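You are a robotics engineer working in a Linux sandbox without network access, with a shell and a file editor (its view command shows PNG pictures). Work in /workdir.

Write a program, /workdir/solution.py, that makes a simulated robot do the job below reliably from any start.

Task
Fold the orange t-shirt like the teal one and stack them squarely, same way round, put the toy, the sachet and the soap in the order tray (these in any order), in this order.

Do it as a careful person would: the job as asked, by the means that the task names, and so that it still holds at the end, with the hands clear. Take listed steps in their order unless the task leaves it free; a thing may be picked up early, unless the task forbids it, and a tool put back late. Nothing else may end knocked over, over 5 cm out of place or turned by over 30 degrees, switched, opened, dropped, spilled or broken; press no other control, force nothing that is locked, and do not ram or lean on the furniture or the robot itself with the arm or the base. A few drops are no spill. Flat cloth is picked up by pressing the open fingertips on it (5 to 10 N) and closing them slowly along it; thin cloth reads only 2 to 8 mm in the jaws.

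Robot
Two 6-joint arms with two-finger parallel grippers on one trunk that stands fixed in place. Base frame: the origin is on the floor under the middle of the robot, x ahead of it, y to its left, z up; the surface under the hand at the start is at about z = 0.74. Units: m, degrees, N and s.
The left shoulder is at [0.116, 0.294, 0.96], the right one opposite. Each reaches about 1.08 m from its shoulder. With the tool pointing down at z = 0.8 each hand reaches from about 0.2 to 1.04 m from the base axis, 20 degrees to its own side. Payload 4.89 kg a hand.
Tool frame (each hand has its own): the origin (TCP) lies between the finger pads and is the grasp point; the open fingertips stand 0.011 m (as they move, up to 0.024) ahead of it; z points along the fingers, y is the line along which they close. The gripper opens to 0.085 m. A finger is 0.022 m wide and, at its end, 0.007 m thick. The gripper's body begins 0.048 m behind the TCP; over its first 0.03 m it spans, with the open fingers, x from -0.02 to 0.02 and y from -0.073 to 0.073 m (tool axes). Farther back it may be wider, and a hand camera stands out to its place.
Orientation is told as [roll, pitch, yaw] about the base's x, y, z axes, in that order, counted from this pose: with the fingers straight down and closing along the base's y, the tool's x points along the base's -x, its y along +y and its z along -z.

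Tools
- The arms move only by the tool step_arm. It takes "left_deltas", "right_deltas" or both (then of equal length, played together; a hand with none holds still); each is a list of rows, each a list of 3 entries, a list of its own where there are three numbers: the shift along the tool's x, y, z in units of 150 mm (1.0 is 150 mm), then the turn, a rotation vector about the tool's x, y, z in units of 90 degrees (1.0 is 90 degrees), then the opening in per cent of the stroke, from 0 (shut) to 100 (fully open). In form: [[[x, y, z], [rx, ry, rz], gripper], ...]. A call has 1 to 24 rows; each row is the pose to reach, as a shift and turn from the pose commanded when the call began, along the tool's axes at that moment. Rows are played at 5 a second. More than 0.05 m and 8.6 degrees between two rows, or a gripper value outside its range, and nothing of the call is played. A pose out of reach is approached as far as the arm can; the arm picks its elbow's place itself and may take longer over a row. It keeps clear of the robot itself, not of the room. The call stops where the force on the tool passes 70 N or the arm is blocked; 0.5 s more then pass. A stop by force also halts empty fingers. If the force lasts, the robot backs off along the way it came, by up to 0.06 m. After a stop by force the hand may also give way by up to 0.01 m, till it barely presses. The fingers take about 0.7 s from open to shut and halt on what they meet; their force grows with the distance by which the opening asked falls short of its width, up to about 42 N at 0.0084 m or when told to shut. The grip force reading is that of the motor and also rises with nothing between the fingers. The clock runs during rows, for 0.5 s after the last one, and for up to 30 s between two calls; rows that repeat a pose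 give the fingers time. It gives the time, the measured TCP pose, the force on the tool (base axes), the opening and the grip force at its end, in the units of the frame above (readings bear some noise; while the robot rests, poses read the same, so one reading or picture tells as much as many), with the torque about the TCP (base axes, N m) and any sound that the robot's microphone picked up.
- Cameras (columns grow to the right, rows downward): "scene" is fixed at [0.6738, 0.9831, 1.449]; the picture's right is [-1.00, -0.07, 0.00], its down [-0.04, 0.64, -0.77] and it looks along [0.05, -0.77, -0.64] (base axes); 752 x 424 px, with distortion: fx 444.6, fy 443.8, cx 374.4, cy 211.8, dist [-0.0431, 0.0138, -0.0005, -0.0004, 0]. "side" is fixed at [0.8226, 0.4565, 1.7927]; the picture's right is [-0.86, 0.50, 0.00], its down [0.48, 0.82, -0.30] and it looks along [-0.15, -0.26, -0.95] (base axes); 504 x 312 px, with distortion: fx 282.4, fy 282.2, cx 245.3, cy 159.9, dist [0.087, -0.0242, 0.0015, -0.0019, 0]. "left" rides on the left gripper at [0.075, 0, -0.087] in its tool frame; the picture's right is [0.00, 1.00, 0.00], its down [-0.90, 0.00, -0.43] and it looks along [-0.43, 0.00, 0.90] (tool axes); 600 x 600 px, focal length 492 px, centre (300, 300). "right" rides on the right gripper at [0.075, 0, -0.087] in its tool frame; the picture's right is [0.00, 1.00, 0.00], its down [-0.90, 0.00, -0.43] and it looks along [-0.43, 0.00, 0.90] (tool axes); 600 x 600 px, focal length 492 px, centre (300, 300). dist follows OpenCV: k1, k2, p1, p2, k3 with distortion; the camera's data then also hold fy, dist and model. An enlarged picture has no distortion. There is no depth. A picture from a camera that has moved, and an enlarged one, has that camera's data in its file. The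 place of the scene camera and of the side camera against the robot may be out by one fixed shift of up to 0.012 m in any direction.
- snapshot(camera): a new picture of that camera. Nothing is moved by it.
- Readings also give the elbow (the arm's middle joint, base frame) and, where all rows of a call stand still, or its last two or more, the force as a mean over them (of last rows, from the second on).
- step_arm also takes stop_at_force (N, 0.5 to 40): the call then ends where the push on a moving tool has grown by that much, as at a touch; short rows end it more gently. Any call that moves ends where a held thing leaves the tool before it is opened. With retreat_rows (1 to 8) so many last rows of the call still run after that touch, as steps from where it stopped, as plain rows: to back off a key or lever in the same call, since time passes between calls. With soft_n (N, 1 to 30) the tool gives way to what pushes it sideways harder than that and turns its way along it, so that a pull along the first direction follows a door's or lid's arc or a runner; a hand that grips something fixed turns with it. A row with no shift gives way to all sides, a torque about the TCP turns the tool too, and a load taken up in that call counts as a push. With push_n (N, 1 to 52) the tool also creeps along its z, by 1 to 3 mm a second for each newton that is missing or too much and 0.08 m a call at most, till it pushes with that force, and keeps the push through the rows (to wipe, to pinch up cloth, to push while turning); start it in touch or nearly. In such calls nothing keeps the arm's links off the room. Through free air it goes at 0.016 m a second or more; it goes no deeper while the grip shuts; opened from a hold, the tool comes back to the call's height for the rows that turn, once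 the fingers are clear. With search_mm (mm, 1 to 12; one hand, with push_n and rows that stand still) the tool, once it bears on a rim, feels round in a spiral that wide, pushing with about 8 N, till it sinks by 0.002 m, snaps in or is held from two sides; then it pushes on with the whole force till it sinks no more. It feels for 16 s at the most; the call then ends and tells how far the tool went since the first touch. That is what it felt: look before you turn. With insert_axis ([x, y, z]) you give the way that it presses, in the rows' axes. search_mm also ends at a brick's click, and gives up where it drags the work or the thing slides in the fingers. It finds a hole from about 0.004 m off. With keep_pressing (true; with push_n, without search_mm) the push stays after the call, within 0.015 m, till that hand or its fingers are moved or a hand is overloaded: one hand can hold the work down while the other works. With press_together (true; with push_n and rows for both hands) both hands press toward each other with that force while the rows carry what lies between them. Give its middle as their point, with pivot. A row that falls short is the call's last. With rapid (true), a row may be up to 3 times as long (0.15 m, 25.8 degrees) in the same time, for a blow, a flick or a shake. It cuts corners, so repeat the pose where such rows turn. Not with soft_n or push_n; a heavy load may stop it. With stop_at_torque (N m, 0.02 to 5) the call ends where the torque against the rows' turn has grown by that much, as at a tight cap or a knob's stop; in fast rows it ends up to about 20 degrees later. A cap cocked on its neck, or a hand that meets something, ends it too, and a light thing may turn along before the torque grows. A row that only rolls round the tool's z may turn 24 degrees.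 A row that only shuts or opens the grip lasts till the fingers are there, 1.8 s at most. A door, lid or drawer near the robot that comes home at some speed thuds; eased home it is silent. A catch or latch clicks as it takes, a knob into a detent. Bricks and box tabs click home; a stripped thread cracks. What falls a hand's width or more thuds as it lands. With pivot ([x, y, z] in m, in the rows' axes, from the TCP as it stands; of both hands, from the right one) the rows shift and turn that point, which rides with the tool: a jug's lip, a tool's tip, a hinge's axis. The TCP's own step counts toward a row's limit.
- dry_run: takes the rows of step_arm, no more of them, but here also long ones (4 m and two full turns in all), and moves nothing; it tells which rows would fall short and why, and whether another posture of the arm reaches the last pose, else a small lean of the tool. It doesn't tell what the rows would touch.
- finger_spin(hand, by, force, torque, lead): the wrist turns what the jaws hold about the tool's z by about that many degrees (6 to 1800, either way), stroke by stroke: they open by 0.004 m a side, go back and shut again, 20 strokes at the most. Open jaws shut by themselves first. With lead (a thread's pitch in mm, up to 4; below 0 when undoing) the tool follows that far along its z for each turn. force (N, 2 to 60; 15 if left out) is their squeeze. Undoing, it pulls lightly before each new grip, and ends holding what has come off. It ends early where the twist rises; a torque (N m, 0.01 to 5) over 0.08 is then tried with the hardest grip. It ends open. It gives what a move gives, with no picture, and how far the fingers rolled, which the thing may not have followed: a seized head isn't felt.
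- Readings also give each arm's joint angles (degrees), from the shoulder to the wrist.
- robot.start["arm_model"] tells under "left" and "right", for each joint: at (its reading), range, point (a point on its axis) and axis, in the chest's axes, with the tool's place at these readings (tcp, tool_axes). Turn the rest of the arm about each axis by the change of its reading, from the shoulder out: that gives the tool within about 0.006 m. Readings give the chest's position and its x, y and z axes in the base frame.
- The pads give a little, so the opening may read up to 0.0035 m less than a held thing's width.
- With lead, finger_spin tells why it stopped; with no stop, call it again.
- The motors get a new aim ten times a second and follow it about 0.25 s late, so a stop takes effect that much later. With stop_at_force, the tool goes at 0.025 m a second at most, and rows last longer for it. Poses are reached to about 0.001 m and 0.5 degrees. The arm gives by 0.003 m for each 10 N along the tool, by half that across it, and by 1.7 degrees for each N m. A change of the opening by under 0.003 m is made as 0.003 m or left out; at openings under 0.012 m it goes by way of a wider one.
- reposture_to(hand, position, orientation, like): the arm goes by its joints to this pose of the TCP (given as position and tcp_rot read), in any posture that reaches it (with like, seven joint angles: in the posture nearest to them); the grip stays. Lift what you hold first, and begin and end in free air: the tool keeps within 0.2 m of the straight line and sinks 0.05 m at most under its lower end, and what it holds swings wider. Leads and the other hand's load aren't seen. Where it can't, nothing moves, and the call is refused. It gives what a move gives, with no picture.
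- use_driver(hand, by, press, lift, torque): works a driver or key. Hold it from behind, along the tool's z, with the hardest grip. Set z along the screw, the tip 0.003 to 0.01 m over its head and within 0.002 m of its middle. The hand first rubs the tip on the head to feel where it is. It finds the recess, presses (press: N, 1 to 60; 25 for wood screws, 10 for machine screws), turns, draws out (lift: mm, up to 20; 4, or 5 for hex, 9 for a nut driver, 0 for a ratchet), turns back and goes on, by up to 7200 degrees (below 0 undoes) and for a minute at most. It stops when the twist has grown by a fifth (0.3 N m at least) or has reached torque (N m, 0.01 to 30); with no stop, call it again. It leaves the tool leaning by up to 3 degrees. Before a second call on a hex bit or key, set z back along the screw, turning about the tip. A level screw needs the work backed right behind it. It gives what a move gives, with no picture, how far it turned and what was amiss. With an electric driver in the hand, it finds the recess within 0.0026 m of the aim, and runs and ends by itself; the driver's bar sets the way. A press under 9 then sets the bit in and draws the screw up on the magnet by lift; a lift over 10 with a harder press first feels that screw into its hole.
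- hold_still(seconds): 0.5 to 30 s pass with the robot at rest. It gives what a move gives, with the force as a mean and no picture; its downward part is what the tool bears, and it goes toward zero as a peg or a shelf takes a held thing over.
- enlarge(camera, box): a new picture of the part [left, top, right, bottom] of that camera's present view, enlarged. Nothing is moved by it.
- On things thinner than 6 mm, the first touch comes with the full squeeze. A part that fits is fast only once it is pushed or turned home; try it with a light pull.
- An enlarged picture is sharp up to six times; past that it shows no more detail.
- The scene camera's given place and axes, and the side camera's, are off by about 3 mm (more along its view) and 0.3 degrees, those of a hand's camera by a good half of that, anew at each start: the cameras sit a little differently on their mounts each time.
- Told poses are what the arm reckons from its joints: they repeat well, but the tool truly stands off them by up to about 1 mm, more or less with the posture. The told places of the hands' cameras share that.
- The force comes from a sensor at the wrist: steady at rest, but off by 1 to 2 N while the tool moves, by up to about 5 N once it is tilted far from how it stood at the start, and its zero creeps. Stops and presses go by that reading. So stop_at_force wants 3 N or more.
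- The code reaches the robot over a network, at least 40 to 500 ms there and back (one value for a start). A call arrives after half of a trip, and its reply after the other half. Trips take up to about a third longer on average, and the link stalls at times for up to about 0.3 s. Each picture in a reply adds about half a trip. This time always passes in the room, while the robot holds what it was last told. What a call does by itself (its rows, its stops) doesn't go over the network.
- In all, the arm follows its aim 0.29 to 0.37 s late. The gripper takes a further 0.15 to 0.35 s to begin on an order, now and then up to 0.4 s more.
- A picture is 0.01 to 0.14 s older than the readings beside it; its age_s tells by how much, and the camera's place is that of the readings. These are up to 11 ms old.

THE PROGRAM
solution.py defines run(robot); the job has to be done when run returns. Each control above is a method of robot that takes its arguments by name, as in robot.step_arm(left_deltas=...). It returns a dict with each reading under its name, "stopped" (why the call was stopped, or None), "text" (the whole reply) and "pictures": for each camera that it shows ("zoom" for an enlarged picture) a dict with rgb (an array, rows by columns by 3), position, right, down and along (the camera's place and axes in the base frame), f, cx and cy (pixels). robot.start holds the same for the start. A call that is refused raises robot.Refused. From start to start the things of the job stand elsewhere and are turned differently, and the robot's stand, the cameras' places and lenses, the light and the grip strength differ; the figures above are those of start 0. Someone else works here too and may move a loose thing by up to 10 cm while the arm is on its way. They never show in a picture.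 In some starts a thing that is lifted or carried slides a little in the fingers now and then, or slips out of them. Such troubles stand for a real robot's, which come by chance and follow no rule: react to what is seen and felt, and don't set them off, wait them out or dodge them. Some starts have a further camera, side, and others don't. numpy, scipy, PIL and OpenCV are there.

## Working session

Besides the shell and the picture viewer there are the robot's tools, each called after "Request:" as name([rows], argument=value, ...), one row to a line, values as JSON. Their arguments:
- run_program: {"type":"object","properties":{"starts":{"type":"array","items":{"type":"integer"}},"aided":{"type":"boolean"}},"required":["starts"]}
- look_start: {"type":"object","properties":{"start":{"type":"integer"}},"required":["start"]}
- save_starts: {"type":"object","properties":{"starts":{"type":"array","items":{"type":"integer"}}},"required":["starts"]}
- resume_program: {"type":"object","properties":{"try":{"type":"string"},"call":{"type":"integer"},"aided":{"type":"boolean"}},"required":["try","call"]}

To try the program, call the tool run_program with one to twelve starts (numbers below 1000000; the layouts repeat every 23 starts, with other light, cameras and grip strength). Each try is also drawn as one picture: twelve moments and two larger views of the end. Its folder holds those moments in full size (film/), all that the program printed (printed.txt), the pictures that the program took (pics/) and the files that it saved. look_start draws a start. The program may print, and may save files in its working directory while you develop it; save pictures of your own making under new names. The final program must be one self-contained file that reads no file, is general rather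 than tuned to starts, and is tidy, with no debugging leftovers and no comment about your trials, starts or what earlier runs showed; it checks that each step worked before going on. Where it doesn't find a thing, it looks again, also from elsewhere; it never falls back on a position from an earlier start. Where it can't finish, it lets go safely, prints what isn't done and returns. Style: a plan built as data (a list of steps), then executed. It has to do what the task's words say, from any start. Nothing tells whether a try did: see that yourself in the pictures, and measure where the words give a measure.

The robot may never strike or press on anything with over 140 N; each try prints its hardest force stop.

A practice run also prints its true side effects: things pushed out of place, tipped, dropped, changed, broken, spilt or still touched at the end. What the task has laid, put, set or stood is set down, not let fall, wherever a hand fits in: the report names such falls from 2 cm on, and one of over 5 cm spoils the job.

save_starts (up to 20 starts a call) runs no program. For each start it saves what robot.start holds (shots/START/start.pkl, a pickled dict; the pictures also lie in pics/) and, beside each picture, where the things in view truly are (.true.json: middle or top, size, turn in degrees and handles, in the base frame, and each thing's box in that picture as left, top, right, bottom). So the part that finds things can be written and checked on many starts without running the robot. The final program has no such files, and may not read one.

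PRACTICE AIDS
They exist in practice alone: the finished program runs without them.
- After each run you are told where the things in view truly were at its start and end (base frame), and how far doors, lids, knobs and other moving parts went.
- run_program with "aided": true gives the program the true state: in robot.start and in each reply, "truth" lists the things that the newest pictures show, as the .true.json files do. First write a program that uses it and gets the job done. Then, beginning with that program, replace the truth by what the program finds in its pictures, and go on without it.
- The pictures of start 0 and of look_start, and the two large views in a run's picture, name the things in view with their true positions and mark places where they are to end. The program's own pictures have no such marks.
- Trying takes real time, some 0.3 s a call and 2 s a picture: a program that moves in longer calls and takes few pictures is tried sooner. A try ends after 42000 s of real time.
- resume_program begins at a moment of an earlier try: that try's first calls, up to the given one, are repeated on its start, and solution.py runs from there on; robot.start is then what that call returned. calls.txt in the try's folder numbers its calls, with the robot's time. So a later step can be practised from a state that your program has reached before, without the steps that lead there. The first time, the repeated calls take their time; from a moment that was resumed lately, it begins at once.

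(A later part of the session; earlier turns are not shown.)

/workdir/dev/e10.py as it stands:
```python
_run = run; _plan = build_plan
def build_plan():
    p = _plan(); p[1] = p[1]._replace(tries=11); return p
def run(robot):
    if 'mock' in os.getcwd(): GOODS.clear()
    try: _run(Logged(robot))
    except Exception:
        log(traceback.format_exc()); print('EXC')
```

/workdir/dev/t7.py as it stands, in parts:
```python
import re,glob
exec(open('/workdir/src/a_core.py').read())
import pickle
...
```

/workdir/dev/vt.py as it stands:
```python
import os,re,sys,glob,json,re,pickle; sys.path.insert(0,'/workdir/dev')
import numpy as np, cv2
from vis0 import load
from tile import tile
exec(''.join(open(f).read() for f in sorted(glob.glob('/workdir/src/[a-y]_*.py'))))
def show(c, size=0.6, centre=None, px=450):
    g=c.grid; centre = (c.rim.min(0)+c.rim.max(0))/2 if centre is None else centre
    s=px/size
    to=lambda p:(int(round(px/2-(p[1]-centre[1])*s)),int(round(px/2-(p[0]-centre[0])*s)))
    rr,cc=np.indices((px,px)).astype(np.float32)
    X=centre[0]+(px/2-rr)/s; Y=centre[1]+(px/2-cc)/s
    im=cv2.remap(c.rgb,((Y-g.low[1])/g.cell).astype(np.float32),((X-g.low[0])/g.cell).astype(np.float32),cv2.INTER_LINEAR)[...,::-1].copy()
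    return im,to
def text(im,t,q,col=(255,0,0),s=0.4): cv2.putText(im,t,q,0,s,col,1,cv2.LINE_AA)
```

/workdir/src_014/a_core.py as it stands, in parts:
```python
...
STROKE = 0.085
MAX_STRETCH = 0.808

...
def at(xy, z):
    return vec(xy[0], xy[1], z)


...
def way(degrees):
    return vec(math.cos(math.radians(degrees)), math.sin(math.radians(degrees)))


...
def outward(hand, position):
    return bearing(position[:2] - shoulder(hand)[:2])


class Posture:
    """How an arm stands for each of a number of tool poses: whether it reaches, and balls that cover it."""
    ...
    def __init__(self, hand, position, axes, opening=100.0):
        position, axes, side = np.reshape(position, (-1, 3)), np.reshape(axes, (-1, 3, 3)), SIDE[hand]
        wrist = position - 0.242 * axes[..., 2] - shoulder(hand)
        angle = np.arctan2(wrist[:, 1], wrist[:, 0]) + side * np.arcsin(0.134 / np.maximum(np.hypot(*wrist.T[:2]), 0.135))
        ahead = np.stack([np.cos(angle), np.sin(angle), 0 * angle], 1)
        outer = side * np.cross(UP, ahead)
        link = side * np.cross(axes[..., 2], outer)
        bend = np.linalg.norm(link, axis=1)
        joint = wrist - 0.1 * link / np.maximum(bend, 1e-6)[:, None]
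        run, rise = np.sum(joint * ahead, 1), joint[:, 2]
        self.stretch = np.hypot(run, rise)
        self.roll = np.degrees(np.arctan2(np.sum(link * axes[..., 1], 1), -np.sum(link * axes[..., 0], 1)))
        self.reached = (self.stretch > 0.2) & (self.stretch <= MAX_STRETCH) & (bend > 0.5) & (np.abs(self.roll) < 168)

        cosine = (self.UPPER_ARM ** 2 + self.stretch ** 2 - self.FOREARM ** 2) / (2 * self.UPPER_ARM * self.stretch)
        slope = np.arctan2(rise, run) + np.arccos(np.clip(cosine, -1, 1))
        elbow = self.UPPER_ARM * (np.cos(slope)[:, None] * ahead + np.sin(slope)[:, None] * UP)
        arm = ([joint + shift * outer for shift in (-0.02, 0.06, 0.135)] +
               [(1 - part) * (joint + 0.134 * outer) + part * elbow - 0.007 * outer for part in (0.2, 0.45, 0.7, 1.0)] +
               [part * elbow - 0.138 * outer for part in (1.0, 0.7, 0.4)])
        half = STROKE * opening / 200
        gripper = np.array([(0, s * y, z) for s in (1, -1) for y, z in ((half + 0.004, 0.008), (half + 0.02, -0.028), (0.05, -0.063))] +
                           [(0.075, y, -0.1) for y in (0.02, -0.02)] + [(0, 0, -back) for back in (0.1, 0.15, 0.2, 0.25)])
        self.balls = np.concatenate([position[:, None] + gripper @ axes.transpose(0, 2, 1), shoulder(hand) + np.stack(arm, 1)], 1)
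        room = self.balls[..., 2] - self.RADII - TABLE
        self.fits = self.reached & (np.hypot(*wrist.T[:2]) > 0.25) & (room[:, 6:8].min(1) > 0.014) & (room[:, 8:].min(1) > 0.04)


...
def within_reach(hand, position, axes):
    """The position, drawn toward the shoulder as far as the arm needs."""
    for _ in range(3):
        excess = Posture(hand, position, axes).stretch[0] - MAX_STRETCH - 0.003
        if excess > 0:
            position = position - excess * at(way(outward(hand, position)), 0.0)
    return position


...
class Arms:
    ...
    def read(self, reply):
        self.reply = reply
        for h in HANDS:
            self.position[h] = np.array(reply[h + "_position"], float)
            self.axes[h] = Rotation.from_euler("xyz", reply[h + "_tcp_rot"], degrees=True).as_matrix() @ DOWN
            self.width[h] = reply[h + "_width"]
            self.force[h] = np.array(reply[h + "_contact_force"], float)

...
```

```bash
cd /workdir && python3 dev/m5.py 2 | tail -22; sed -n 1,80p dev/mock.py
```

```text
[51] 6r t=77.4 real=0 l [0.52,0.3,1.09] [0,0,0] F[0,0,0] w0.085 g20 | r [0.53,-0.16,1.33] [0,0,0] F[0,0,0] w0.085 g20
LOOK area 0.047 print 0.0
SQUARE length 0.231 widths [0.201 0.201] all 0.201 stray 0.0 0.0 fill 1.006 at [ 0.596 -0.013] 90.0 collar None
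STEP 4 stack it on the teal shirt
[53] 2r t=78.9 real=0 l [0.409,0.301,1.129] [0,25,-19] F[0,0,0] w0.085 g20
PILE [0.381 0.31 ] -0.01
[55] 6r t=81.2 real=0 r [0.522,-0.122,0.852] [10,-5,0] F[0,0,0] w0.0376 g20
[56] 7r t=83.4 real=0 l [0.673,-0.122,0.853] [10,10,1] F[0,0,0] w0.0376 g20
pinch left [ 0.669 -0.128] yaw -0.0 lean [-10.  10.]
pinch right [ 0.524 -0.128] yaw -0.0 lean [ 5. 10.]
[59] 10r t=86.8 real=0 l [0.673,-0.105,0.77] [10,10,1] F[0,0,0] w0.004 g20 | r [0.522,-0.105,0.77] [10,-5,0] F[0,0,0] w0.004 g20
[60] 9r t=89.4 real=0 l [0.671,0.021,1.028] [0,5,0] F[0,0,0] w0.004 g20 | r [0.52,0.019,1.029] [3,-9,0] F[0,0,0] w0.004 g20
[61] 15r t=93.2 real=0 l [0.536,0.385,1.038] [1,5,90] F[0,0,0] w0.004 g20 | r [0.534,0.234,1.039] [-5,-9,90] F[0,0,0] w0.004 g20
SEEN 492.0
[63] 13r t=96.9 real=0 l [0.296,0.385,0.817] [14,5,91] F[0,0,0] w0.004 g20 | r [0.288,0.234,0.818] [-5,-9,90] F[0,0,0] w0.004 g20
[64] 1r t=97.9 real=0 l [0.296,0.385,0.817] [14,5,91] F[0,0,0] w0.0376 g20 | r [0.288,0.234,0.818] [-5,-9,90] F[0,0,0] w0.0376 g20
[65] 4r t=99.5 real=0 l [0.266,0.388,0.905] [14,5,91] F[0,0,0] w0.0376 g20 | r [0.244,0.228,0.906] [-5,-9,90] F[0,0,0] w0.0376 g20  ['REACH left row 0 0.186 0.131 -64','REACH left row 1 0.170 0.133 -62']
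[66] 8r t=101.9 real=0 l [0.4,0.388,1.02] [14,5,91] F[0,0,0] w0.0376 g20 | r [0.52,-0.3,1.09] [0,0,0] F[0,0,0] w0.085 g20
[67] 5r t=103.7 real=0 l [0.409,0.3,1.129] [0,25,-19] F[0,0,0] w0.085 g20
STACKED run -0.121 0.121 reach -0.105 0.106 size [0.242 0.211] fill 1.0 teal 0.0 print 38.03 492.0
[70] 2r t=105.5 real=0 l [0.52,0.3,1.09] [0,0,0] F[0,0,0] w0.085 g20 | r [0.52,-0.3,1.09] [0,0,0] F[0,0,0] w0.085 g20

"""kinematic stand-in for the robot; pictures come from a callback"""
import sys,os,pickle,json,glob,numpy as np
from scipy.spatial.transform import Rotation as Ro
sys.path.insert(0,'/workdir/dev'); from vis0 import load
DOWN=np.diag([-1.,1,-1])
class Mock:
    class Refused(Exception): pass
    def __init__(s,start,pic,ns):
        s.start=pickle.load(open(f'/workdir/shots/{start}/start.pkl','rb')); s.pic=pic; s.ns=ns
        th={}
        for f in glob.glob(f'/workdir/shots/{start}/pics/*.true.json'):
            for t in json.load(open(f))['things']: th[t['name']]=t
        s.start['truth']=list(th.values()); s.t=0
        s.p={h:np.array(s.start[h+'_position']) for h in('left','right')}
        s.a={h:Ro.from_euler('xyz',s.start[h+'_tcp_rot'],degrees=True).as_matrix()@DOWN for h in s.p}
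        s.o={h:100 for h in s.p}
    def reply(s,**k):
        r=dict(stopped=None,text='',t=round(s.t,1),pictures={},truth=s.start['truth']); r.update(k)
        for h in s.p:
            r[h+'_position']=s.p[h].round(4).tolist(); r[h+'_tcp_rot']=Ro.from_matrix(s.a[h]@DOWN).as_euler('xyz',degrees=True).tolist()
            r[h+'_width']=max(0.004,round(s.o[h]*0.00085,4)); r[h+'_contact_force']=[0,0,0]; r[h+'_grasp_force']=20
        return r
    def dry_run(s,**k): return s.reply()
    def hold_still(s,seconds): s.t+=seconds; return s.reply()
    def step_arm(s,left_deltas=None,right_deltas=None,rapid=False,stop_at_force=None,**k):
        D={h:d for h,d in(('left',left_deltas),('right',right_deltas)) if d}
        n=len(list(D.values())[0]); assert 1<=n<=24 and all(len(d)==n for d in D.values())
        p0={h:s.p[h].copy() for h in D}; a0={h:s.a[h].copy() for h in D}; warn=[]; stopped=None
        for i in range(n):
            for h,d in D.items():
                p=p0[h]+a0[h]@np.array(d[i][0])*0.15; a=a0[h]@Ro.from_rotvec(np.array(d[i][1])*90,degrees=True).as_matrix()
                m=3 if rapid else 1
                assert np.linalg.norm(p-s.p[h])<=0.05*m and np.degrees(Ro.from_matrix(s.a[h].T@a).magnitude())<=8.6*m,('row too long',h,i)
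                s.p[h],s.a[h],s.o[h]=p,a,d[i][2]
                P=s.ns['Posture'](h,p,a,s.o[h]); st,ro=P.stretch[0],P.roll[0]; low=(P.balls[0,6:,2]-P.RADII[6:]).min()-0.74
                if st>0.815 or st<0.2 or abs(ro)>172 or low<0.008: warn.append(f'REACH {h} row {i} {st:.3f} {low:.3f} {ro:.0f}')
            g=s.ns['gap_between'](*[s.ns['Posture'](h,s.p[h],s.a[h],s.o[h]).balls[0] for h in('left','right')])
            if g<0.015: warn.append(f'GAP row {i} {g:.3f}')
            if stop_at_force and len(D)==2 and np.linalg.norm(s.p['left']-s.p['right'])>getattr(s,'taut',0.44): stopped='force'; break
        s.t+=0.2*n+0.8
        return s.reply(text='\n'.join(warn[:3]),stopped=stopped)
    def snapshot(s,camera):
        s.t+=0.3
        return s.reply(pictures={camera:s.pic(s,camera)})
def setup(start):
    d=f'/tmp/mock/000_start{start}'; os.makedirs(d,exist_ok=True); os.chdir(d)
    if os.path.exists('log.txt'): os.remove('log.txt')
    ns={}; exec(compile(open('/workdir/solution.py').read(),'solution.py','exec'),ns); return ns
```

```bash
cd /workdir && python3 - <<'EOF'
p='src/a_core.py'; s=open(p).read()
a='''    """The position, drawn toward the shoulder as far as the arm needs."""
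    for _ in range(3):
        excess = Posture(hand, position, axes).stretch[0] - MAX_STRETCH - 0.003
        if excess > 0:
            position = position - excess * at(way(outward(hand, position)), 0.0)
    return position
'''
b='''    """The position, shifted toward the shoulder or away from it as far as the arm needs."""
    for _ in range(3):
        stretch = Posture(hand, position, axes).stretch[0]
        excess = stretch - np.clip(stretch, MIN_STRETCH - 0.003, MAX_STRETCH + 0.003)
        position = position - excess * at(way(outward(hand, position)), 0.0)
    return position
'''
assert a in s
s=s.replace(a,b).replace('MAX_STRETCH = 0.808','MIN_STRETCH, MAX_STRETCH = 0.2, 0.808').replace('(self.stretch > 0.2)','(self.stretch > MIN_STRETCH)')
open(p,'w').write(s)
EOF
dev/build.sh dev/e10.py && python3 dev/m5.py 2 4 5 6 7 && cp -r src src_015
```

```text
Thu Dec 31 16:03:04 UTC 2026
all done
S0; S1; HOLD cornersN ; S1; HOLD flankl ; S2; S3; S4; 
   [65] 4r t=99 ['REACH left row 0 0.197 0.131 -65','REACH left row 1 0.197 0.133 -66']

== 2 105
all done
S0; S1; HOLD cornersN ; S1; HOLD flankl ; S2; S3; S4; 
== 4 105
all done
S0; S1; HOLD cornersN ; S1; HOLD flankl ; S2; S3; S4; 
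   [64] 4r t=97 ['REACH left row 0 0.197 0.133 -64','REACH left row 1 0.197 0.135 -65']

== 5 103
all done
S0; S1; HOLD cornersN ; S1; HOLD flankl ; S2; S3; S4; 
== 6 104
all done
S0; S1; HOLD cornersN ; S1; HOLD flankl ; S2; S3; S4; 
== 7 102
```

Request:
run_program(starts=[69,70,71,72,73,74,75,76,77,78,79,80], aided=true)

```text
start 69: the program ran to its end; ended at 230 s after 127 calls; force stops 0; side effects: none; picture: runs/015_start69/film.png
truly, at the start (base frame, m): orange t-shirt middle [0.605, 0.025, 0.765], its own corners (two of the hem, then the upper outer ends) [[0.521, 0.04, 0.742], [0.597, -0.007, 0.754], [0.602, 0.127, 0.741], [0.576, -0.044, 0.741]], the middle of its top edge [0.686, 0.099, 0.743], 19% lying open; toy middle [0.784, 0.342, 0.753], turned 2.0 degrees; order tray top [0.928, 0.478, 0.744], turned -66.0 degrees; sachet middle [0.765, 0.548, 0.749], turned 30.0 degrees; soap middle [0.777, 0.44, 0.751], turned -22.0 degrees; folded teal t-shirt middle [0.56, 0.447, 0.771], turned -87.0 degrees; folded grey t-shirt middle [0.565, 0.454, 0.75], turned -90.0 degrees
truly, at the end (base frame, m): orange t-shirt middle [0.55, 0.445, 0.794], its own corners (two of the hem, then the upper outer ends) [[0.655, 0.54, 0.784], [0.677, 0.381, 0.79], [0.574, 0.466, 0.794], [0.606, 0.413, 0.796]], the middle of its top edge [0.671, 0.445, 0.783], 29% lying open; toy middle [0.921, 0.427, 0.757], turned 24.0 degrees; order tray top [0.928, 0.477, 0.744], turned -66.0 degrees; sachet middle [0.882, 0.494, 0.753], turned 24.0 degrees; soap middle [0.962, 0.488, 0.755], turned 24.0 degrees; folded teal t-shirt middle [0.56, 0.447, 0.771], turned -87.0 degrees; folded grey t-shirt middle [0.565, 0.454, 0.75], turned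 -90.0 degrees
all done

start 70: the program ran to its end; ended at 348 s after 169 calls; force stops 0; side effects: none; picture: runs/015_start70/film.png
truly, at the start (base frame, m): orange t-shirt middle [0.77, -0.067, 0.765], its own corners (two of the hem, then the upper outer ends) [[0.684, -0.07, 0.742], [0.769, -0.1, 0.754], [0.744, 0.032, 0.741], [0.757, -0.14, 0.741]], the middle of its top edge [0.833, 0.023, 0.743], 19% lying open; toy middle [0.916, 0.184, 0.753], turned 28.0 degrees; order tray top [1.086, 0.224, 0.744], turned -107.0 degrees; sachet middle [0.966, 0.386, 0.749], turned -8.0 degrees; soap middle [0.921, 0.301, 0.751], turned 6.0 degrees; folded teal t-shirt middle [0.719, 0.271, 0.771], turned -87.0 degrees; folded grey t-shirt middle [0.724, 0.278, 0.75], turned -90.0 degrees
truly, at the end (base frame, m): orange t-shirt middle [0.717, 0.269, 0.794], its own corners (two of the hem, then the upper outer ends) [[0.814, 0.346, 0.785], [0.838, 0.172, 0.783], [0.766, 0.308, 0.786], [0.755, 0.23, 0.791]], the middle of its top edge [0.837, 0.288, 0.782], 30% lying open; toy middle [1.044, 0.194, 0.757], turned -17.0 degrees; order tray top [1.084, 0.223, 0.744], turned -107.0 degrees; sachet middle [1.06, 0.268, 0.753], turned -17.0 degrees; soap middle [1.112, 0.213, 0.755], turned -17.0 degrees; folded teal t-shirt middle [0.719, 0.271, 0.771], turned -87.0 degrees; folded grey t-shirt middle [0.724, 0.278, 0.75], turned -90.0 degrees
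all done

start 71: the program ran to its end; ended at 237 s after 138 calls; force stops 0; side effects: none; picture: runs/015_start71/film.png
truly, at the start (base frame, m): orange t-shirt middle [0.468, -0.082, 0.765], its own corners (two of the hem, then the upper outer ends) [[0.386, -0.055, 0.742], [0.456, -0.112, 0.754], [0.478, 0.02, 0.741], [0.43, -0.146, 0.741]], the middle of its top edge [0.558, -0.02, 0.743], 19% lying open; toy middle [0.589, 0.244, 0.753], turned 0.0 degrees; order tray top [0.755, 0.271, 0.744], turned -114.0 degrees; sachet middle [0.585, 0.435, 0.749], turned 36.0 degrees; soap middle [0.588, 0.339, 0.751], turned 7.0 degrees; folded teal t-shirt middle [0.38, 0.31, 0.771], turned -90.0 degrees; folded grey t-shirt middle [0.386, 0.316, 0.75], turned -93.0 degrees; green shorts middle [0.469, 0.72, 0.774], its own corners (two of the hem, then the upper outer ends) [[0.421, 0.731, 0.741], [0.426, 0.612, 0.741], [0.536, 0.6, 0.744], [0.561, 0.749, 0.743]], the middle of its top edge [0.49, 0.644, 0.741], 18% lying open
truly, at the end (base frame, m): orange t-shirt middle [0.373, 0.309, 0.795], its own corners (two of the hem, then the upper outer ends) [[0.471, 0.365, 0.783], [0.462, 0.211, 0.783], [0.404, 0.354, 0.792], [0.421, 0.275, 0.8]], the middle of its top edge [0.496, 0.301, 0.783], 28% lying open; toy middle [0.712, 0.244, 0.757], turned -24.0 degrees; order tray top [0.754, 0.271, 0.744], turned -114.0 degrees; sachet middle [0.738, 0.316, 0.753], turned -24.0 degrees; soap middle [0.784, 0.254, 0.755], turned -24.0 degrees; folded teal t-shirt middle [0.38, 0.31, 0.771], turned -90.0 degrees; folded grey t-shirt middle [0.386, 0.316, 0.75], turned -93.0 degrees; order tray middle [0.754, 0.271, 0.757], turned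 -114.0 degrees
all done

start 72: the program ran to its end; ended at 217 s after 123 calls; force stops 0; side effects: none; picture: runs/015_start72/film.png
truly, at the start (base frame, m): orange t-shirt middle [0.808, -0.077, 0.765], its own corners (two of the hem, then the upper outer ends) [[0.724, -0.09, 0.742], [0.811, -0.109, 0.754], [0.771, 0.019, 0.741], [0.804, -0.151, 0.741]], the middle of its top edge [0.86, 0.02, 0.743], 19% lying open; toy middle [0.907, 0.207, 0.753], turned -1.0 degrees; order tray top [1.079, 0.301, 0.744], turned -84.0 degrees; sachet middle [0.867, 0.378, 0.749], turned -4.0 degrees; soap middle [0.864, 0.286, 0.751], turned 5.0 degrees; folded teal t-shirt middle [0.662, 0.285, 0.771], turned -88.0 degrees; folded grey t-shirt middle [0.667, 0.291, 0.75], turned -90.0 degrees; green shorts middle [0.769, 0.67, 0.774], its own corners (two of the hem, then the upper outer ends) [[0.721, 0.681, 0.741], [0.727, 0.562, 0.741], [0.836, 0.55, 0.744], [0.861, 0.699, 0.743]], the middle of its top edge [0.79, 0.594, 0.741], 18% lying open
truly, at the end (base frame, m): orange t-shirt middle [0.654, 0.287, 0.794], its own corners (two of the hem, then the upper outer ends) [[0.756, 0.356, 0.783], [0.768, 0.212, 0.789], [0.702, 0.315, 0.793], [0.695, 0.246, 0.797]], the middle of its top edge [0.776, 0.293, 0.783], 29% lying open; toy middle [1.052, 0.259, 0.757], turned 4.0 degrees; order tray top [1.078, 0.302, 0.744], turned -85.0 degrees; sachet middle [1.037, 0.334, 0.753], turned 6.0 degrees; soap middle [1.107, 0.304, 0.755], turned 7.0 degrees; folded teal t-shirt middle [0.661, 0.285, 0.771], turned -88.0 degrees; folded grey t-shirt middle [0.667, 0.291, 0.75], turned -90.0 degrees
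all done

start 73: the program ran to its end; ended at 520 s after 246 calls; force stops 0; side effects: none; picture: runs/015_start73/film.png
truly, at the start (base frame, m): orange t-shirt middle [0.64, -0.134, 0.765], its own corners (two of the hem, then the upper outer ends) [[0.556, -0.118, 0.742], [0.632, -0.166, 0.754], [0.637, -0.032, 0.741], [0.611, -0.203, 0.741]], the middle of its top edge [0.722, -0.061, 0.743], 19% lying open; toy middle [0.722, 0.211, 0.753], turned 26.0 degrees; order tray top [0.89, 0.238, 0.744], turned -107.0 degrees; sachet middle [0.75, 0.405, 0.749], turned 23.0 degrees; soap middle [0.749, 0.301, 0.751], turned 0.0 degrees; folded teal t-shirt middle [0.526, 0.256, 0.771], turned -85.0 degrees; folded grey t-shirt middle [0.531, 0.263, 0.75], turned -88.0 degrees; green shorts middle [0.619, 0.67, 0.774], its own corners (two of the hem, then the upper outer ends) [[0.571, 0.681, 0.741], [0.576, 0.562, 0.741], [0.686, 0.55, 0.744], [0.711, 0.699, 0.743]], the middle of its top edge [0.64, 0.594, 0.741], 18% lying open; order tray middle [0.89, 0.238, 0.757], turned -107.0 degrees
truly, at the end (base frame, m): orange t-shirt middle [0.513, 0.255, 0.795], its own corners (two of the hem, then the upper outer ends) [[0.616, 0.344, 0.785], [0.628, 0.18, 0.784], [0.55, 0.281, 0.792], [0.568, 0.217, 0.801]], the middle of its top edge [0.633, 0.244, 0.783], 28% lying open; toy middle [0.852, 0.204, 0.757], turned -16.0 degrees; order tray top [0.889, 0.237, 0.744], turned -107.0 degrees; sachet middle [0.866, 0.279, 0.753], turned -17.0 degrees; soap middle [0.922, 0.225, 0.755], turned -17.0 degrees; folded teal t-shirt middle [0.526, 0.256, 0.771], turned -85.0 degrees; folded grey t-shirt middle [0.531, 0.263, 0.75],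 turned -88.0 degrees
lay the orange shirt on its front and fold its far side in: the hands were stopped (the arm fell short)
put the soap in the tray: the soap did not come up
all done

start 74: the program ran to its end; ended at 262 s after 152 calls; force stops 0; side effects: none; picture: runs/015_start74/film.png
truly, at the start (base frame, m): orange t-shirt middle [0.556, -0.116, 0.765], its own corners (two of the hem, then the upper outer ends) [[0.476, -0.086, 0.742], [0.542, -0.146, 0.754], [0.572, -0.016, 0.741], [0.515, -0.179, 0.741]], the middle of its top edge [0.65, -0.059, 0.743], 19% lying open; toy middle [0.607, 0.177, 0.753], turned -7.0 degrees; order tray top [0.786, 0.297, 0.744], turned -116.0 degrees; sachet middle [0.633, 0.379, 0.749], turned -4.0 degrees; soap middle [0.627, 0.299, 0.751], turned 2.0 degrees; folded teal t-shirt middle [0.436, 0.333, 0.771], turned -85.0 degrees; folded grey t-shirt middle [0.442, 0.339, 0.75], turned -87.0 degrees; green shorts middle [0.519, 0.67, 0.774], its own corners (two of the hem, then the upper outer ends) [[0.471, 0.681, 0.741], [0.477, 0.562, 0.741], [0.586, 0.55, 0.744], [0.611, 0.699, 0.743]], the middle of its top edge [0.54, 0.594, 0.741], 18% lying open; order tray middle [0.786, 0.297, 0.757], turned -116.0 degrees
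truly, at the end (base frame, m): orange t-shirt middle [0.432, 0.334, 0.793], its own corners (two of the hem, then the upper outer ends) [[0.507, 0.462, 0.757], [0.54, 0.257, 0.785], [0.475, 0.345, 0.786], [0.487, 0.302, 0.795]], the middle of its top edge [0.56, 0.341, 0.779], 30% lying open; toy middle [0.821, 0.288, 0.757], turned -26.0 degrees; order tray top [0.786, 0.297, 0.744], turned -116.0 degrees; sachet middle [0.771, 0.341, 0.753], turned -26.0 degrees; soap middle [0.746, 0.283, 0.755], turned -17.0 degrees; folded teal t-shirt middle [0.436, 0.333, 0.771], turned -85.0 degrees; folded grey t-shirt middle [0.441, 0.339, 0.75], turned -87.0 degrees; order tray middle [0.786, 0.297, 0.757], turned -116.0 degrees
stack it on the teal shirt: row 3 steps farther than a row can; nothing moved
put the soap in the tray: the soap slipped out of the fingers
put the sachet in the tray: the sachet did not come up
all done

start 75: the program ran to its end; ended at 280 s after 155 calls; force stops 0; side effects: none; picture: runs/015_start75/film.png
truly, at the start (base frame, m): orange t-shirt middle [0.739, 0.023, 0.765], its own corners (two of the hem, then the upper outer ends) [[0.661, -0.013, 0.742], [0.751, -0.008, 0.754], [0.678, 0.105, 0.741], [0.755, -0.05, 0.741]], the middle of its top edge [0.763, 0.13, 0.743], 19% lying open; toy middle [0.839, 0.335, 0.753], turned 9.0 degrees; order tray top [0.994, 0.351, 0.744], turned -72.0 degrees; sachet middle [0.866, 0.554, 0.749], turned -9.0 degrees; soap middle [0.844, 0.437, 0.751], turned 4.0 degrees; folded teal t-shirt middle [0.631, 0.452, 0.771], turned -95.0 degrees; folded grey t-shirt middle [0.637, 0.458, 0.75], turned -97.0 degrees
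truly, at the end (base frame, m): orange t-shirt middle [0.628, 0.454, 0.797], its own corners (two of the hem, then the upper outer ends) [[0.748, 0.514, 0.783], [0.727, 0.366, 0.786], [0.672, 0.456, 0.791], [0.682, 0.408, 0.814]], the middle of its top edge [0.745, 0.451, 0.783], 26% lying open; toy middle [0.981, 0.3, 0.757], turned 18.0 degrees; order tray top [0.994, 0.35, 0.744], turned -72.0 degrees; sachet middle [0.951, 0.371, 0.753], turned 19.0 degrees; soap middle [1.026, 0.357, 0.755], turned 18.0 degrees; folded teal t-shirt middle [0.631, 0.452, 0.771], turned -95.0 degrees; folded grey t-shirt middle [0.637, 0.458, 0.75], turned -97.0 degrees
put the sachet in the tray: the sachet did not come up
all done

start 76: the program ran to its end; ended at 287 s after 126 calls; force stops 0; side effects: none; picture: runs/015_start76/film.png
truly, at the start (base frame, m): orange t-shirt middle [0.576, -0.153, 0.765], its own corners (two of the hem, then the upper outer ends) [[0.492, -0.169, 0.742], [0.581, -0.185, 0.754], [0.537, -0.059, 0.741], [0.574, -0.227, 0.741]], the middle of its top edge [0.626, -0.055, 0.743], 19% lying open; toy middle [0.721, 0.229, 0.753], turned -8.0 degrees; order tray top [0.866, 0.219, 0.744], turned -79.0 degrees; sachet middle [0.742, 0.382, 0.749], turned 3.0 degrees; soap middle [0.714, 0.3, 0.751], turned 2.0 degrees; folded teal t-shirt middle [0.536, 0.317, 0.771], turned -86.0 degrees; folded grey t-shirt middle [0.541, 0.324, 0.75], turned -88.0 degrees; green shorts middle [0.619, 0.67, 0.774], its own corners (two of the hem, then the upper outer ends) [[0.571, 0.681, 0.741], [0.577, 0.562, 0.741], [0.686, 0.55, 0.744], [0.711, 0.699, 0.743]], the middle of its top edge [0.64, 0.594, 0.741], 18% lying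 open
truly, at the end (base frame, m): orange t-shirt middle [0.529, 0.317, 0.792], its own corners (two of the hem, then the upper outer ends) [[0.647, 0.398, 0.788], [0.64, 0.25, 0.797], [0.563, 0.358, 0.788], [0.571, 0.278, 0.794]], the middle of its top edge [0.655, 0.315, 0.782], 30% lying open; toy middle [0.842, 0.165, 0.757], turned 11.0 degrees; order tray top [0.866, 0.215, 0.744], turned -78.0 degrees; sachet middle [0.823, 0.239, 0.753], turned 11.0 degrees; soap middle [0.901, 0.218, 0.755], turned 11.0 degrees; folded teal t-shirt middle [0.536, 0.317, 0.771], turned -86.0 degrees; folded grey t-shirt middle [0.541, 0.324, 0.75], turned -88.0 degrees
all done

start 77: the program ran to its end; ended at 351 s after 180 calls; force stops 0; side effects: none; picture: runs/015_start77/film.png
truly, at the start (base frame, m): orange t-shirt middle [0.643, -0.033, 0.765], its own corners (two of the hem, then the upper outer ends) [[0.557, -0.035, 0.742], [0.641, -0.066, 0.754], [0.62, 0.066, 0.741], [0.628, -0.107, 0.741]], the middle of its top edge [0.708, 0.054, 0.743], 19% lying open; toy middle [0.752, 0.283, 0.753], turned 23.0 degrees; order tray top [0.907, 0.387, 0.744], turned -79.0 degrees; sachet middle [0.726, 0.463, 0.749], turned 3.0 degrees; soap middle [0.737, 0.387, 0.751], turned -8.0 degrees; folded teal t-shirt middle [0.544, 0.359, 0.771], turned -89.0 degrees; folded grey t-shirt middle [0.55, 0.365, 0.75], turned -92.0 degrees; green shorts middle [0.619, 0.77, 0.774], its own corners (two of the hem, then the upper outer ends) [[0.571, 0.781, 0.741], [0.577, 0.662, 0.741], [0.686, 0.65, 0.744], [0.711, 0.799, 0.743]], the middle of its top edge [0.64, 0.694, 0.741], 18% lying open
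truly, at the end (base frame, m): orange t-shirt middle [0.537, 0.356, 0.795], its own corners (two of the hem, then the upper outer ends) [[0.639, 0.424, 0.783], [0.639, 0.313, 0.804], [0.594, 0.4, 0.796], [0.577, 0.3, 0.801]], the middle of its top edge [0.658, 0.352, 0.784], 26% lying open; toy middle [0.887, 0.343, 0.757], turned 12.0 degrees; order tray top [0.906, 0.388, 0.744], turned -79.0 degrees; sachet middle [0.864, 0.415, 0.753], turned 11.0 degrees; soap middle [0.939, 0.393, 0.755], turned 11.0 degrees; folded teal t-shirt middle [0.544, 0.359, 0.771], turned -89.0 degrees; folded grey t-shirt middle [0.55, 0.365, 0.75], turned -92.0 degrees
all done

start 78: the program ran to its end; ended at 303 s after 158 calls; force stops 0; side effects: none; picture: runs/015_start78/film.png
truly, at the start (base frame, m): orange t-shirt middle [0.707, -0.064, 0.765], its own corners (two of the hem, then the upper outer ends) [[0.621, -0.066, 0.742], [0.705, -0.097, 0.754], [0.683, 0.036, 0.741], [0.692, -0.137, 0.741]], the middle of its top edge [0.772, 0.025, 0.743], 19% lying open; toy middle [0.78, 0.206, 0.753], turned -17.0 degrees; order tray top [0.954, 0.251, 0.744], turned -54.0 degrees; sachet middle [0.786, 0.376, 0.749], turned 3.0 degrees; soap middle [0.77, 0.304, 0.751], turned -5.0 degrees; folded teal t-shirt middle [0.582, 0.292, 0.771], turned -91.0 degrees; folded grey t-shirt middle [0.588, 0.298, 0.75], turned -94.0 degrees
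truly, at the end (base frame, m): orange t-shirt middle [0.576, 0.282, 0.794], its own corners (two of the hem, then the upper outer ends) [[0.703, 0.352, 0.793], [0.683, 0.217, 0.792], [0.625, 0.315, 0.787], [0.617, 0.23, 0.806]], the middle of its top edge [0.696, 0.27, 0.783], 27% lying open; toy middle [0.905, 0.249, 0.757], turned -54.0 degrees; order tray top [0.954, 0.251, 0.744], turned -54.0 degrees; sachet middle [0.961, 0.299, 0.753], turned -54.0 degrees; soap middle [0.973, 0.22, 0.755], turned -54.0 degrees; folded teal t-shirt middle [0.582, 0.292, 0.771], turned -91.0 degrees; folded grey t-shirt middle [0.588, 0.298, 0.75], turned -94.0 degrees
put the sachet in the tray: the sachet did not come up
all done

start 79: the program ran to its end; ended at 209 s after 124 calls; force stops 0; side effects: none; picture: runs/015_start79/film.png
truly, at the start (base frame, m): orange t-shirt middle [0.738, -0.023, 0.765], its own corners (two of the hem, then the upper outer ends) [[0.654, -0.003, 0.742], [0.728, -0.054, 0.754], [0.74, 0.079, 0.741], [0.706, -0.09, 0.741]], the middle of its top edge [0.823, 0.047, 0.743], 19% lying open; toy middle [0.827, 0.261, 0.753], turned 3.0 degrees; order tray top [0.985, 0.29, 0.744], turned -86.0 degrees; sachet middle [0.822, 0.413, 0.749], turned 29.0 degrees; soap middle [0.841, 0.322, 0.751], turned 0.0 degrees; folded teal t-shirt middle [0.628, 0.289, 0.771], turned -91.0 degrees; folded grey t-shirt middle [0.633, 0.295, 0.75], turned -94.0 degrees; green shorts middle [0.719, 0.72, 0.774], its own corners (two of the hem, then the upper outer ends) [[0.671, 0.731, 0.741], [0.677, 0.612, 0.741], [0.786, 0.6, 0.744], [0.811, 0.749, 0.743]], the middle of its top edge [0.74, 0.644, 0.741], 18% lying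 open
truly, at the end (base frame, m): orange t-shirt middle [0.626, 0.294, 0.794], its own corners (two of the hem, then the upper outer ends) [[0.747, 0.364, 0.787], [0.714, 0.199, 0.783], [0.663, 0.328, 0.787], [0.675, 0.252, 0.806]], the middle of its top edge [0.751, 0.286, 0.78], 30% lying open; toy middle [0.961, 0.244, 0.757], turned 4.0 degrees; order tray top [0.985, 0.289, 0.744], turned -86.0 degrees; sachet middle [0.949, 0.321, 0.753], turned 5.0 degrees; soap middle [1.019, 0.288, 0.755], turned 4.0 degrees; folded teal t-shirt middle [0.627, 0.289, 0.771], turned -91.0 degrees; folded grey t-shirt middle [0.633, 0.295, 0.75], turned -94.0 degrees
all done

start 80: the program ran to its end; ended at 214 s after 139 calls; force stops 0; side effects: none; picture: runs/015_start80/film.png
truly, at the start (base frame, m): orange t-shirt middle [0.671, 0.003, 0.765], its own corners (two of the hem, then the upper outer ends) [[0.589, 0.029, 0.742], [0.659, -0.027, 0.754], [0.681, 0.105, 0.741], [0.633, -0.061, 0.741]], the middle of its top edge [0.761, 0.066, 0.743], 19% lying open; toy middle [0.77, 0.267, 0.753], turned 9.0 degrees; order tray top [0.929, 0.288, 0.744], turned -75.0 degrees; sachet middle [0.814, 0.442, 0.749], turned -3.0 degrees; soap middle [0.77, 0.352, 0.751], turned -3.0 degrees; folded teal t-shirt middle [0.58, 0.358, 0.771], turned -87.0 degrees; folded grey t-shirt middle [0.585, 0.364, 0.75], turned -90.0 degrees; green shorts middle [0.669, 0.72, 0.774], its own corners (two of the hem, then the upper outer ends) [[0.621, 0.731, 0.741], [0.626, 0.612, 0.741], [0.736, 0.6, 0.744], [0.761, 0.749, 0.743]], the middle of its top edge [0.69, 0.644, 0.741], 18% lying open
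truly, at the end (base frame, m): orange t-shirt middle [0.571, 0.358, 0.795], its own corners (two of the hem, then the upper outer ends) [[0.698, 0.459, 0.78], [0.679, 0.27, 0.786], [0.606, 0.404, 0.789], [0.615, 0.329, 0.797]], the middle of its top edge [0.69, 0.354, 0.783], 30% lying open; toy middle [0.91, 0.24, 0.757], turned -165.0 degrees; order tray top [0.929, 0.287, 0.744], turned -75.0 degrees; sachet middle [0.886, 0.311, 0.753], turned 15.0 degrees; soap middle [0.964, 0.294, 0.755], turned 15.0 degrees; folded teal t-shirt middle [0.58, 0.358, 0.771], turned -87.0 degrees; folded grey t-shirt middle [0.585, 0.364, 0.75], turned -90.0 degrees
put the toy in the tray: the toy did not come up
all done
```

```bash
cd /workdir; for s in 69 70 71 72 73 74 75 76 77 78 79 80; do echo "== $s"; grep -E "^(HOLD|READY|TROUBLE|CHECK|SQUARE|STACKED)" runs/015_start$s/log.txt | sed -e 's/{.*//' -e 's/moved.*//' | cut -c1-170; done; cat dev/stk.py; python3 dev/stk.py 015 4 480 69 70 71 72 && cp dev/t.png dev/t1.png;  python3 dev/stk.py 015 4 480 73 74 75 76 && cp dev/t.png dev/t2.png; python3 dev/stk.py 015 4 480 77 78 79 80
```

```text
== 69
HOLD cornersN [[0.726, 0.12], [0.524, 0.049]] [46, -40] 
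HOLD flankl [[0.56, -0.063], [0.668, -0.433]] [-12, 59] 
READY stray 0.003 collar [ 0.479 -0.057  0.485 -0.163] cuff [ 0.356 -0.377] hem [ 0.002 -0.278] 
SQUARE length 0.48 widths [0.206 0.2  ] all 0.208 stray 0.007 0.005 fill 0.928 at [ 0.623 -0.131] 86.965 collar [ 0.24   0.039  0.24  -0.07 ]
SQUARE length 0.245 widths [0.209 0.206] all 0.21 stray 0.002 0.004 fill 0.883 at [0.622 0.003] 89.744 collar None
STACKED run -0.127 0.126 reach -0.113 0.116 size [0.254 0.229] fill 0.874 teal 0.0 print 75.38 542.6
== 70
HOLD cornersN [[0.867, 0.05], [0.684, -0.063]] [-118, -27] 
HOLD shouldersl [[0.691, -0.143], [0.992, -0.0]] [-9, 52] 
HOLD flankl [[0.987, 0.041], [0.601, 0.004]] [13, -55] 
READY stray 0.005 collar [ 0.464 -0.08   0.478 -0.184] cuff [ 0.351 -0.396] hem [-0.008 -0.275] 
HOLD flankl [[0.574, -0.049], [0.706, -0.407]] [-5, 61] 
READY stray 0.006 collar [ 0.489 -0.044  0.477 -0.15 ] cuff [ 0.38  -0.378] hem [ 0.023 -0.297] 
HOLD flankl [[0.615, 0.009], [0.675, -0.353]] [-16, 48] 
READY stray 0.006 collar [ 0.471 -0.056  0.478 -0.165] cuff [ 0.357 -0.38 ] hem [ 0.016 -0.276] 
SQUARE length 0.473 widths [0.206 0.196] all 0.207 stray 0.008 0.006 fill 0.92 at [ 0.736 -0.145] 87.328 collar [ 0.231  0.04   0.236 -0.066]
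SQUARE length 0.238 widths [0.215 0.213] all 0.216 stray 0.001 0.007 fill 0.907 at [ 0.733 -0.02 ] 87.45 collar None
STACKED run -0.123 0.135 reach -0.118 0.114 size [0.258 0.232] fill 0.87 teal 0.0 print 75.9 422.0
== 71
HOLD cornersN [[0.601, -0.005], [0.39, -0.05]] [-139, -48] 
HOLD shouldersl [[0.602, -0.139], [0.895, 0.025]] [-11, 78] 
HOLD flankl [[0.921, 0.034], [0.537, 0.027]] [-147, -57] 
READY stray 0.003 collar [ 0.464 -0.066  0.483 -0.155] cuff [ 0.357 -0.371] hem [ 0.008 -0.272] 
SQUARE length 0.481 widths [0.205 0.203] all 0.208 stray 0.004 0.004 fill 0.919 at [ 0.609 -0.154] 90.106 collar [ 0.226  0.034  0.24  -0.056]
SQUARE length 0.238 widths [0.213 0.208] all 0.213 stray 0.001 0.001 fill 0.896 at [ 0.606 -0.031] 94.779 collar [ 0.099  0.084  0.119 -0.054]
STACKED run -0.121 0.13 reach -0.109 0.111 size [0.251 0.22 ] fill 0.88 teal 0.0 print 74.06 542.6
== 72
HOLD cornersN [[0.889, 0.051], [0.722, -0.083]] [-97, -23] 
HOLD flankl [[0.65, -0.046], [0.741, -0.427]] [-21, 52] 
READY stray 0.003 collar [ 0.482 -0.054  0.486 -0.163] cuff [ 0.363 -0.378] hem [ 0.01  -0.278] 
SQUARE length 0.486 widths [0.215 0.214] all 0.218 stray 0.005 0.004 fill 0.943 at [ 0.675 -0.139] 89.108 collar [ 0.243  0.05   0.243 -0.059]
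SQUARE length 0.243 widths [0.221 0.218] all 0.221 stray 0.002 0.003 fill 0.904 at [ 0.669 -0.015] 91.308 collar None
STACKED run -0.126 0.127 reach -0.112 0.121 size [0.253 0.233] fill 0.875 teal 0.0 print 75.22 542.6
== 73
HOLD cornersN [[0.759, -0.036], [0.557, -0.108]] [-129, -41] 
HOLD shouldersr [[0.879, 0.004], [0.592, -0.183]] [-89, 3] 
HOLD flankr [[0.56, -0.325], [0.903, -0.326]] [60, 97] 
HOLD shouldersl [[0.5, -0.306], [0.831, -0.363]] [14, -70] 
HOLD cornersN [[0.458, -0.263], [0.932, -0.332]] [30, -29] 
TROUBLE the hands were stopped (the arm fell short)
HOLD flankl [[0.933, -0.055], [0.583, -0.056]] [-70, -95] 
READY stray 0.004 collar [ 0.453 -0.086  0.441 -0.19 ] cuff [ 0.288 -0.38 ] hem [ 0.077 -0.286] 
HOLD shouldersl [[0.461, -0.126], [0.755, 0.037]] [0, -84] 
HOLD flankl [[0.928, -0.11], [0.594, -0.048]] [-75, -72] 
READY stray 0.02 collar [ 0.465 -0.047  0.475 -0.152] cuff [ 0.358 -0.374] hem [ 0.009 -0.232] 
HOLD flankl [[0.447, -0.077], [0.628, -0.408]] [0, 61] 
READY stray 0.003 collar [ 0.481 -0.056  0.481 -0.164] cuff [ 0.362 -0.382] hem [ 0.023 -0.301] 
HOLD flankl [[0.476, -0.022], [0.538, -0.363]] [-9, 30] 
READY stray 0.007 collar [ 0.465 -0.063  0.468 -0.173] cuff [ 0.334 -0.382] hem [ 0.008 -0.267] 
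SQUARE length 0.467 widths [0.206 0.2  ] all 0.206 stray 0.003 0.006 fill 0.929 at [ 0.616 -0.174] 86.783 collar [ 0.232  0.036  0.234 -0.075]
SQUARE length 0.236 widths [0.211 0.214] all 0.216 stray 0.004 0.004 fill 0.896 at [ 0.62  -0.056] 89.387 collar None
STACKED run -0.126 0.119 reach -0.112 0.11 size [0.245 0.222] fill 0.907 teal 0.0 print 79.51 425.2
TROUBLE the soap did not come up
== 74
HOLD cornersN [[0.691, -0.044], [0.478, -0.077]] [-146, -52] 
HOLD flankl [[0.564, -0.062], [0.685, -0.428]] [-13, 67] 
READY stray 0.004 collar [ 0.473 -0.052  0.481 -0.156] cuff [ 0.361 -0.374] hem [ 0.026 -0.285] 
SQUARE length 0.481 widths [0.211 0.209] all 0.212 stray 0.003 0.003 fill 0.933 at [ 0.622 -0.13 ] 86.787 collar [ 0.235  0.05   0.24  -0.055]
SQUARE length 0.236 widths [0.216 0.217] all 0.218 stray 0.004 0.005 fill 0.914 at [ 0.626 -0.001] 91.018 collar [ 0.116  0.058  0.118 -0.047]
TROUBLE row 3 steps farther than a row can; nothing 
STACKED run -0.116 0.134 reach -0.12 0.124 size [0.25  0.244] fill 0.86 teal 0.0 print 74.43 461.4
TROUBLE the soap slipped out of the fingers
TROUBLE the sachet did not come up
== 75
HOLD cornersN [[0.783, 0.168], [0.759, -0.104]] [-94, 78] 
HOLD flankl [[0.711, 0.02], [0.53, -0.285]] [-54, 4] 
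READY stray 0.007 collar [ 0.48  -0.022  0.478 -0.13 ] cuff [ 0.378 -0.356] hem [ 0.051 -0.288] 
HOLD flankl [[0.554, 0.031], [0.599, -0.301]] [-8, 32] 
READY stray 0.007 collar [ 0.467 -0.043  0.485 -0.15 ] cuff [ 0.358 -0.362] hem [ 0.032 -0.269] 
SQUARE length 0.481 widths [0.2   0.194] all 0.203 stray 0.011 0.006 fill 0.89 at [ 0.641 -0.135] 89.945 collar [ 0.223  0.059  0.24  -0.053]
SQUARE length 0.239 widths [0.204 0.206] all 0.206 stray 0.002 0.004 fill 0.892 at [ 0.64  -0.009] 92.643 collar [ 0.113  0.078  0.12  -0.048]
STACKED run -0.124 0.126 reach -0.104 0.119 size [0.251 0.223] fill 0.856 teal 0.0 print 78.58 432.1
TROUBLE the sachet did not come up
== 76
HOLD cornersN [[0.653, -0.022], [0.491, -0.162]] [-109, -20] 
HOLD flankl [[0.563, -0.05], [0.667, -0.425]] [-13, 53] 
READY stray 0.004 collar [ 0.482 -0.056  0.487 -0.161] cuff [ 0.364 -0.379] hem [ 0.008 -0.279] 
SQUARE length 0.484 widths [0.206 0.205] all 0.21 stray 0.004 0.004 fill 0.941 at [ 0.619 -0.127] 88.14 collar [ 0.239  0.045  0.242 -0.06 ]
SQUARE length 0.238 widths [0.216 0.203] all 0.216 stray 0.002 0.002 fill 0.905 at [ 0.617 -0.001] 87.281 collar [ 0.119  0.045  0.114 -0.085]
STACKED run -0.121 0.126 reach -0.112 0.117 size [0.247 0.229] fill 0.895 teal 0.0 print 74.35 447.9
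== 77
HOLD cornersN [[0.743, 0.085], [0.556, -0.024]] [-120, -31] 
HOLD shouldersl [[0.589, -0.065], [0.897, 0.037]] [-7, 70] 
HOLD cornersN [[0.835, 0.015], [0.922, -0.31]] [-48, -52] 
HOLD cornersN [[0.603, 0.091], [0.876, 0.005]] [-76, 69] 
HOLD flankr [[0.571, 0.007], [0.419, -0.288]] [-42, -3] 
HOLD shouldersl [[0.504, -0.213], [0.829, -0.333]] [3, -81] 
HOLD flankl [[0.917, 0.061], [0.563, 0.096]] [-136, -68] 
READY stray 0.008 collar [ 0.47  -0.045  0.485 -0.148] cuff [ 0.366 -0.368] hem [ 0.052 -0.265] 
SQUARE length 0.476 widths [0.196 0.187] all 0.197 stray 0.01 0.004 fill 0.874 at [ 0.61  -0.144] 88.36 collar [ 0.221  0.049  0.238 -0.053]
SQUARE length 0.239 widths [0.191 0.195] all 0.195 stray 0.004 0.001 fill 0.913 at [ 0.609 -0.013] 87.988 collar [ 0.105  0.094  0.118 -0.032]
STACKED run -0.126 0.124 reach -0.102 0.101 size [0.25  0.203] fill 0.89 teal 0.0 print 79.18 542.6
== 78
HOLD cornersN [[0.807, 0.056], [0.622, -0.054]] [-121, -30] 
HOLD shouldersl [[0.563, -0.059], [0.896, 0.033]] [-15, 72] 
HOLD flankl [[0.919, 0.059], [0.544, 0.05]] [-134, -64] 
READY stray 0.004 collar [ 0.468 -0.052  0.482 -0.151] cuff [ 0.367 -0.371] hem [ 0.007 -0.278] 
SQUARE length 0.481 widths [0.2   0.197] all 0.2 stray 0.005 0.005 fill 0.928 at [ 0.616 -0.131] 87.33 collar [ 0.229  0.046  0.24  -0.055]
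SQUARE length 0.236 widths [0.202 0.196] all 0.202 stray 0.001 0.001 fill 0.934 at [ 0.62  -0.005] 89.753 collar None
STACKED run -0.123 0.124 reach -0.115 0.102 size [0.248 0.217] fill 0.917 teal 0.0 print 68.46 431.3
TROUBLE the sachet did not come up
== 79
HOLD cornersN [[0.861, 0.066], [0.656, 0.004]] [44, -44] 
HOLD flankl [[0.598, -0.053], [0.7, -0.428]] [-18, 55] 
READY stray 0.004 collar [ 0.477 -0.049  0.484 -0.159] cuff [ 0.356 -0.372] hem [ 0.01  -0.275] 
SQUARE length 0.477 widths [0.216 0.204] all 0.218 stray 0.003 0.003 fill 0.932 at [ 0.651 -0.125] 87.512 collar [ 0.238  0.05   0.239 -0.059]
SQUARE length 0.238 widths [0.216 0.21 ] all 0.216 stray 0.002 0.003 fill 0.921 at [ 0.652 -0.   ] 91.198 collar [ 0.119  0.049  0.118 -0.049]
STACKED run -0.12 0.137 reach -0.111 0.119 size [0.257 0.23 ] fill 0.899 teal 0.0 print 74.85 542.6
== 80
HOLD cornersN [[0.803, 0.084], [0.593, 0.039]] [42, -47] 
HOLD flankl [[0.562, -0.055], [0.669, -0.428]] [-16, 63] 
READY stray 0.002 collar [ 0.475 -0.063  0.478 -0.167] cuff [ 0.346 -0.382] hem [ 0.006 -0.266] 
SQUARE length 0.474 widths [0.194 0.201] all 0.203 stray 0.004 0.006 fill 0.937 at [ 0.618 -0.13 ] 87.447 collar [ 0.235  0.039  0.237 -0.066]
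SQUARE length 0.246 widths [0.211 0.205] all 0.212 stray 0.003 0.005 fill 0.875 at [0.617 0.004] 90.085 collar [ 0.123  0.042  0.111 -0.083]
STACKED run -0.126 0.12 reach -0.117 0.116 size [0.245 0.233] fill 0.898 teal 0.0 print 79.85 409.0
TROUBLE the toy did not come up
# stk.py RUN cols px starts... : ready, strip, packet and stacked views
exec(open('/workdir/dev/vt.py').read())
run=sys.argv[1]; cols=int(sys.argv[2]); px=int(sys.argv[3]); ims=[]
G=Grid((0.1,-0.7),(1.2,0.8),0.001)
for s in sys.argv[4:]:
    d=f'/workdir/runs/{run}_start{s}'; L=open(d+'/log.txt').read().split('\n')
    cnt={'left':0,'right':0,'scene':0}; want={}
    for l in L:
        m=re.match(r'\[\d+\] snapshot (\w+)',l)
        if m: cnt[m.group(1)]+=1
        if l.startswith('STEP 2'): want[0]=('right',cnt['right'],0.745,0.56)
        if l.startswith('STEP 3'): want[1]=('right',cnt['right'],0.748,0.56)
        if l.startswith('STEP 4'): want[2]=('right',cnt['right'],0.755,0.34)
        if l.startswith('STACKED'): want[3]=('left',cnt['left'],0.795,0.34)
    for k in range(4):
        if k not in want: ims.append(np.zeros((px,px,3),np.uint8)); continue
        cam,n,z,size=want[k]; f=sorted(glob.glob(d+f'/pics/*_{cam}.png'))[n]
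        c=Cloth(load(f),G,z); im,to=show(c,size,px=px); im=np.clip(im*(215/np.percentile(im[...,2],85)),0,255).astype(np.uint8); text(im,f'{s}:{f.split("/")[-1][:3]}',(4,14),(0,0,255),0.5)
        for x in np.arange(0.2,1.3,0.1):
            for y in np.arange(-0.8,0.8,0.1): cv2.drawMarker(im,to((x,y)),(255,0,0),cv2.MARKER_CROSS,4,1)
        ims.append(im)
tile(ims,'/workdir/dev/t.png',cols,px)
```

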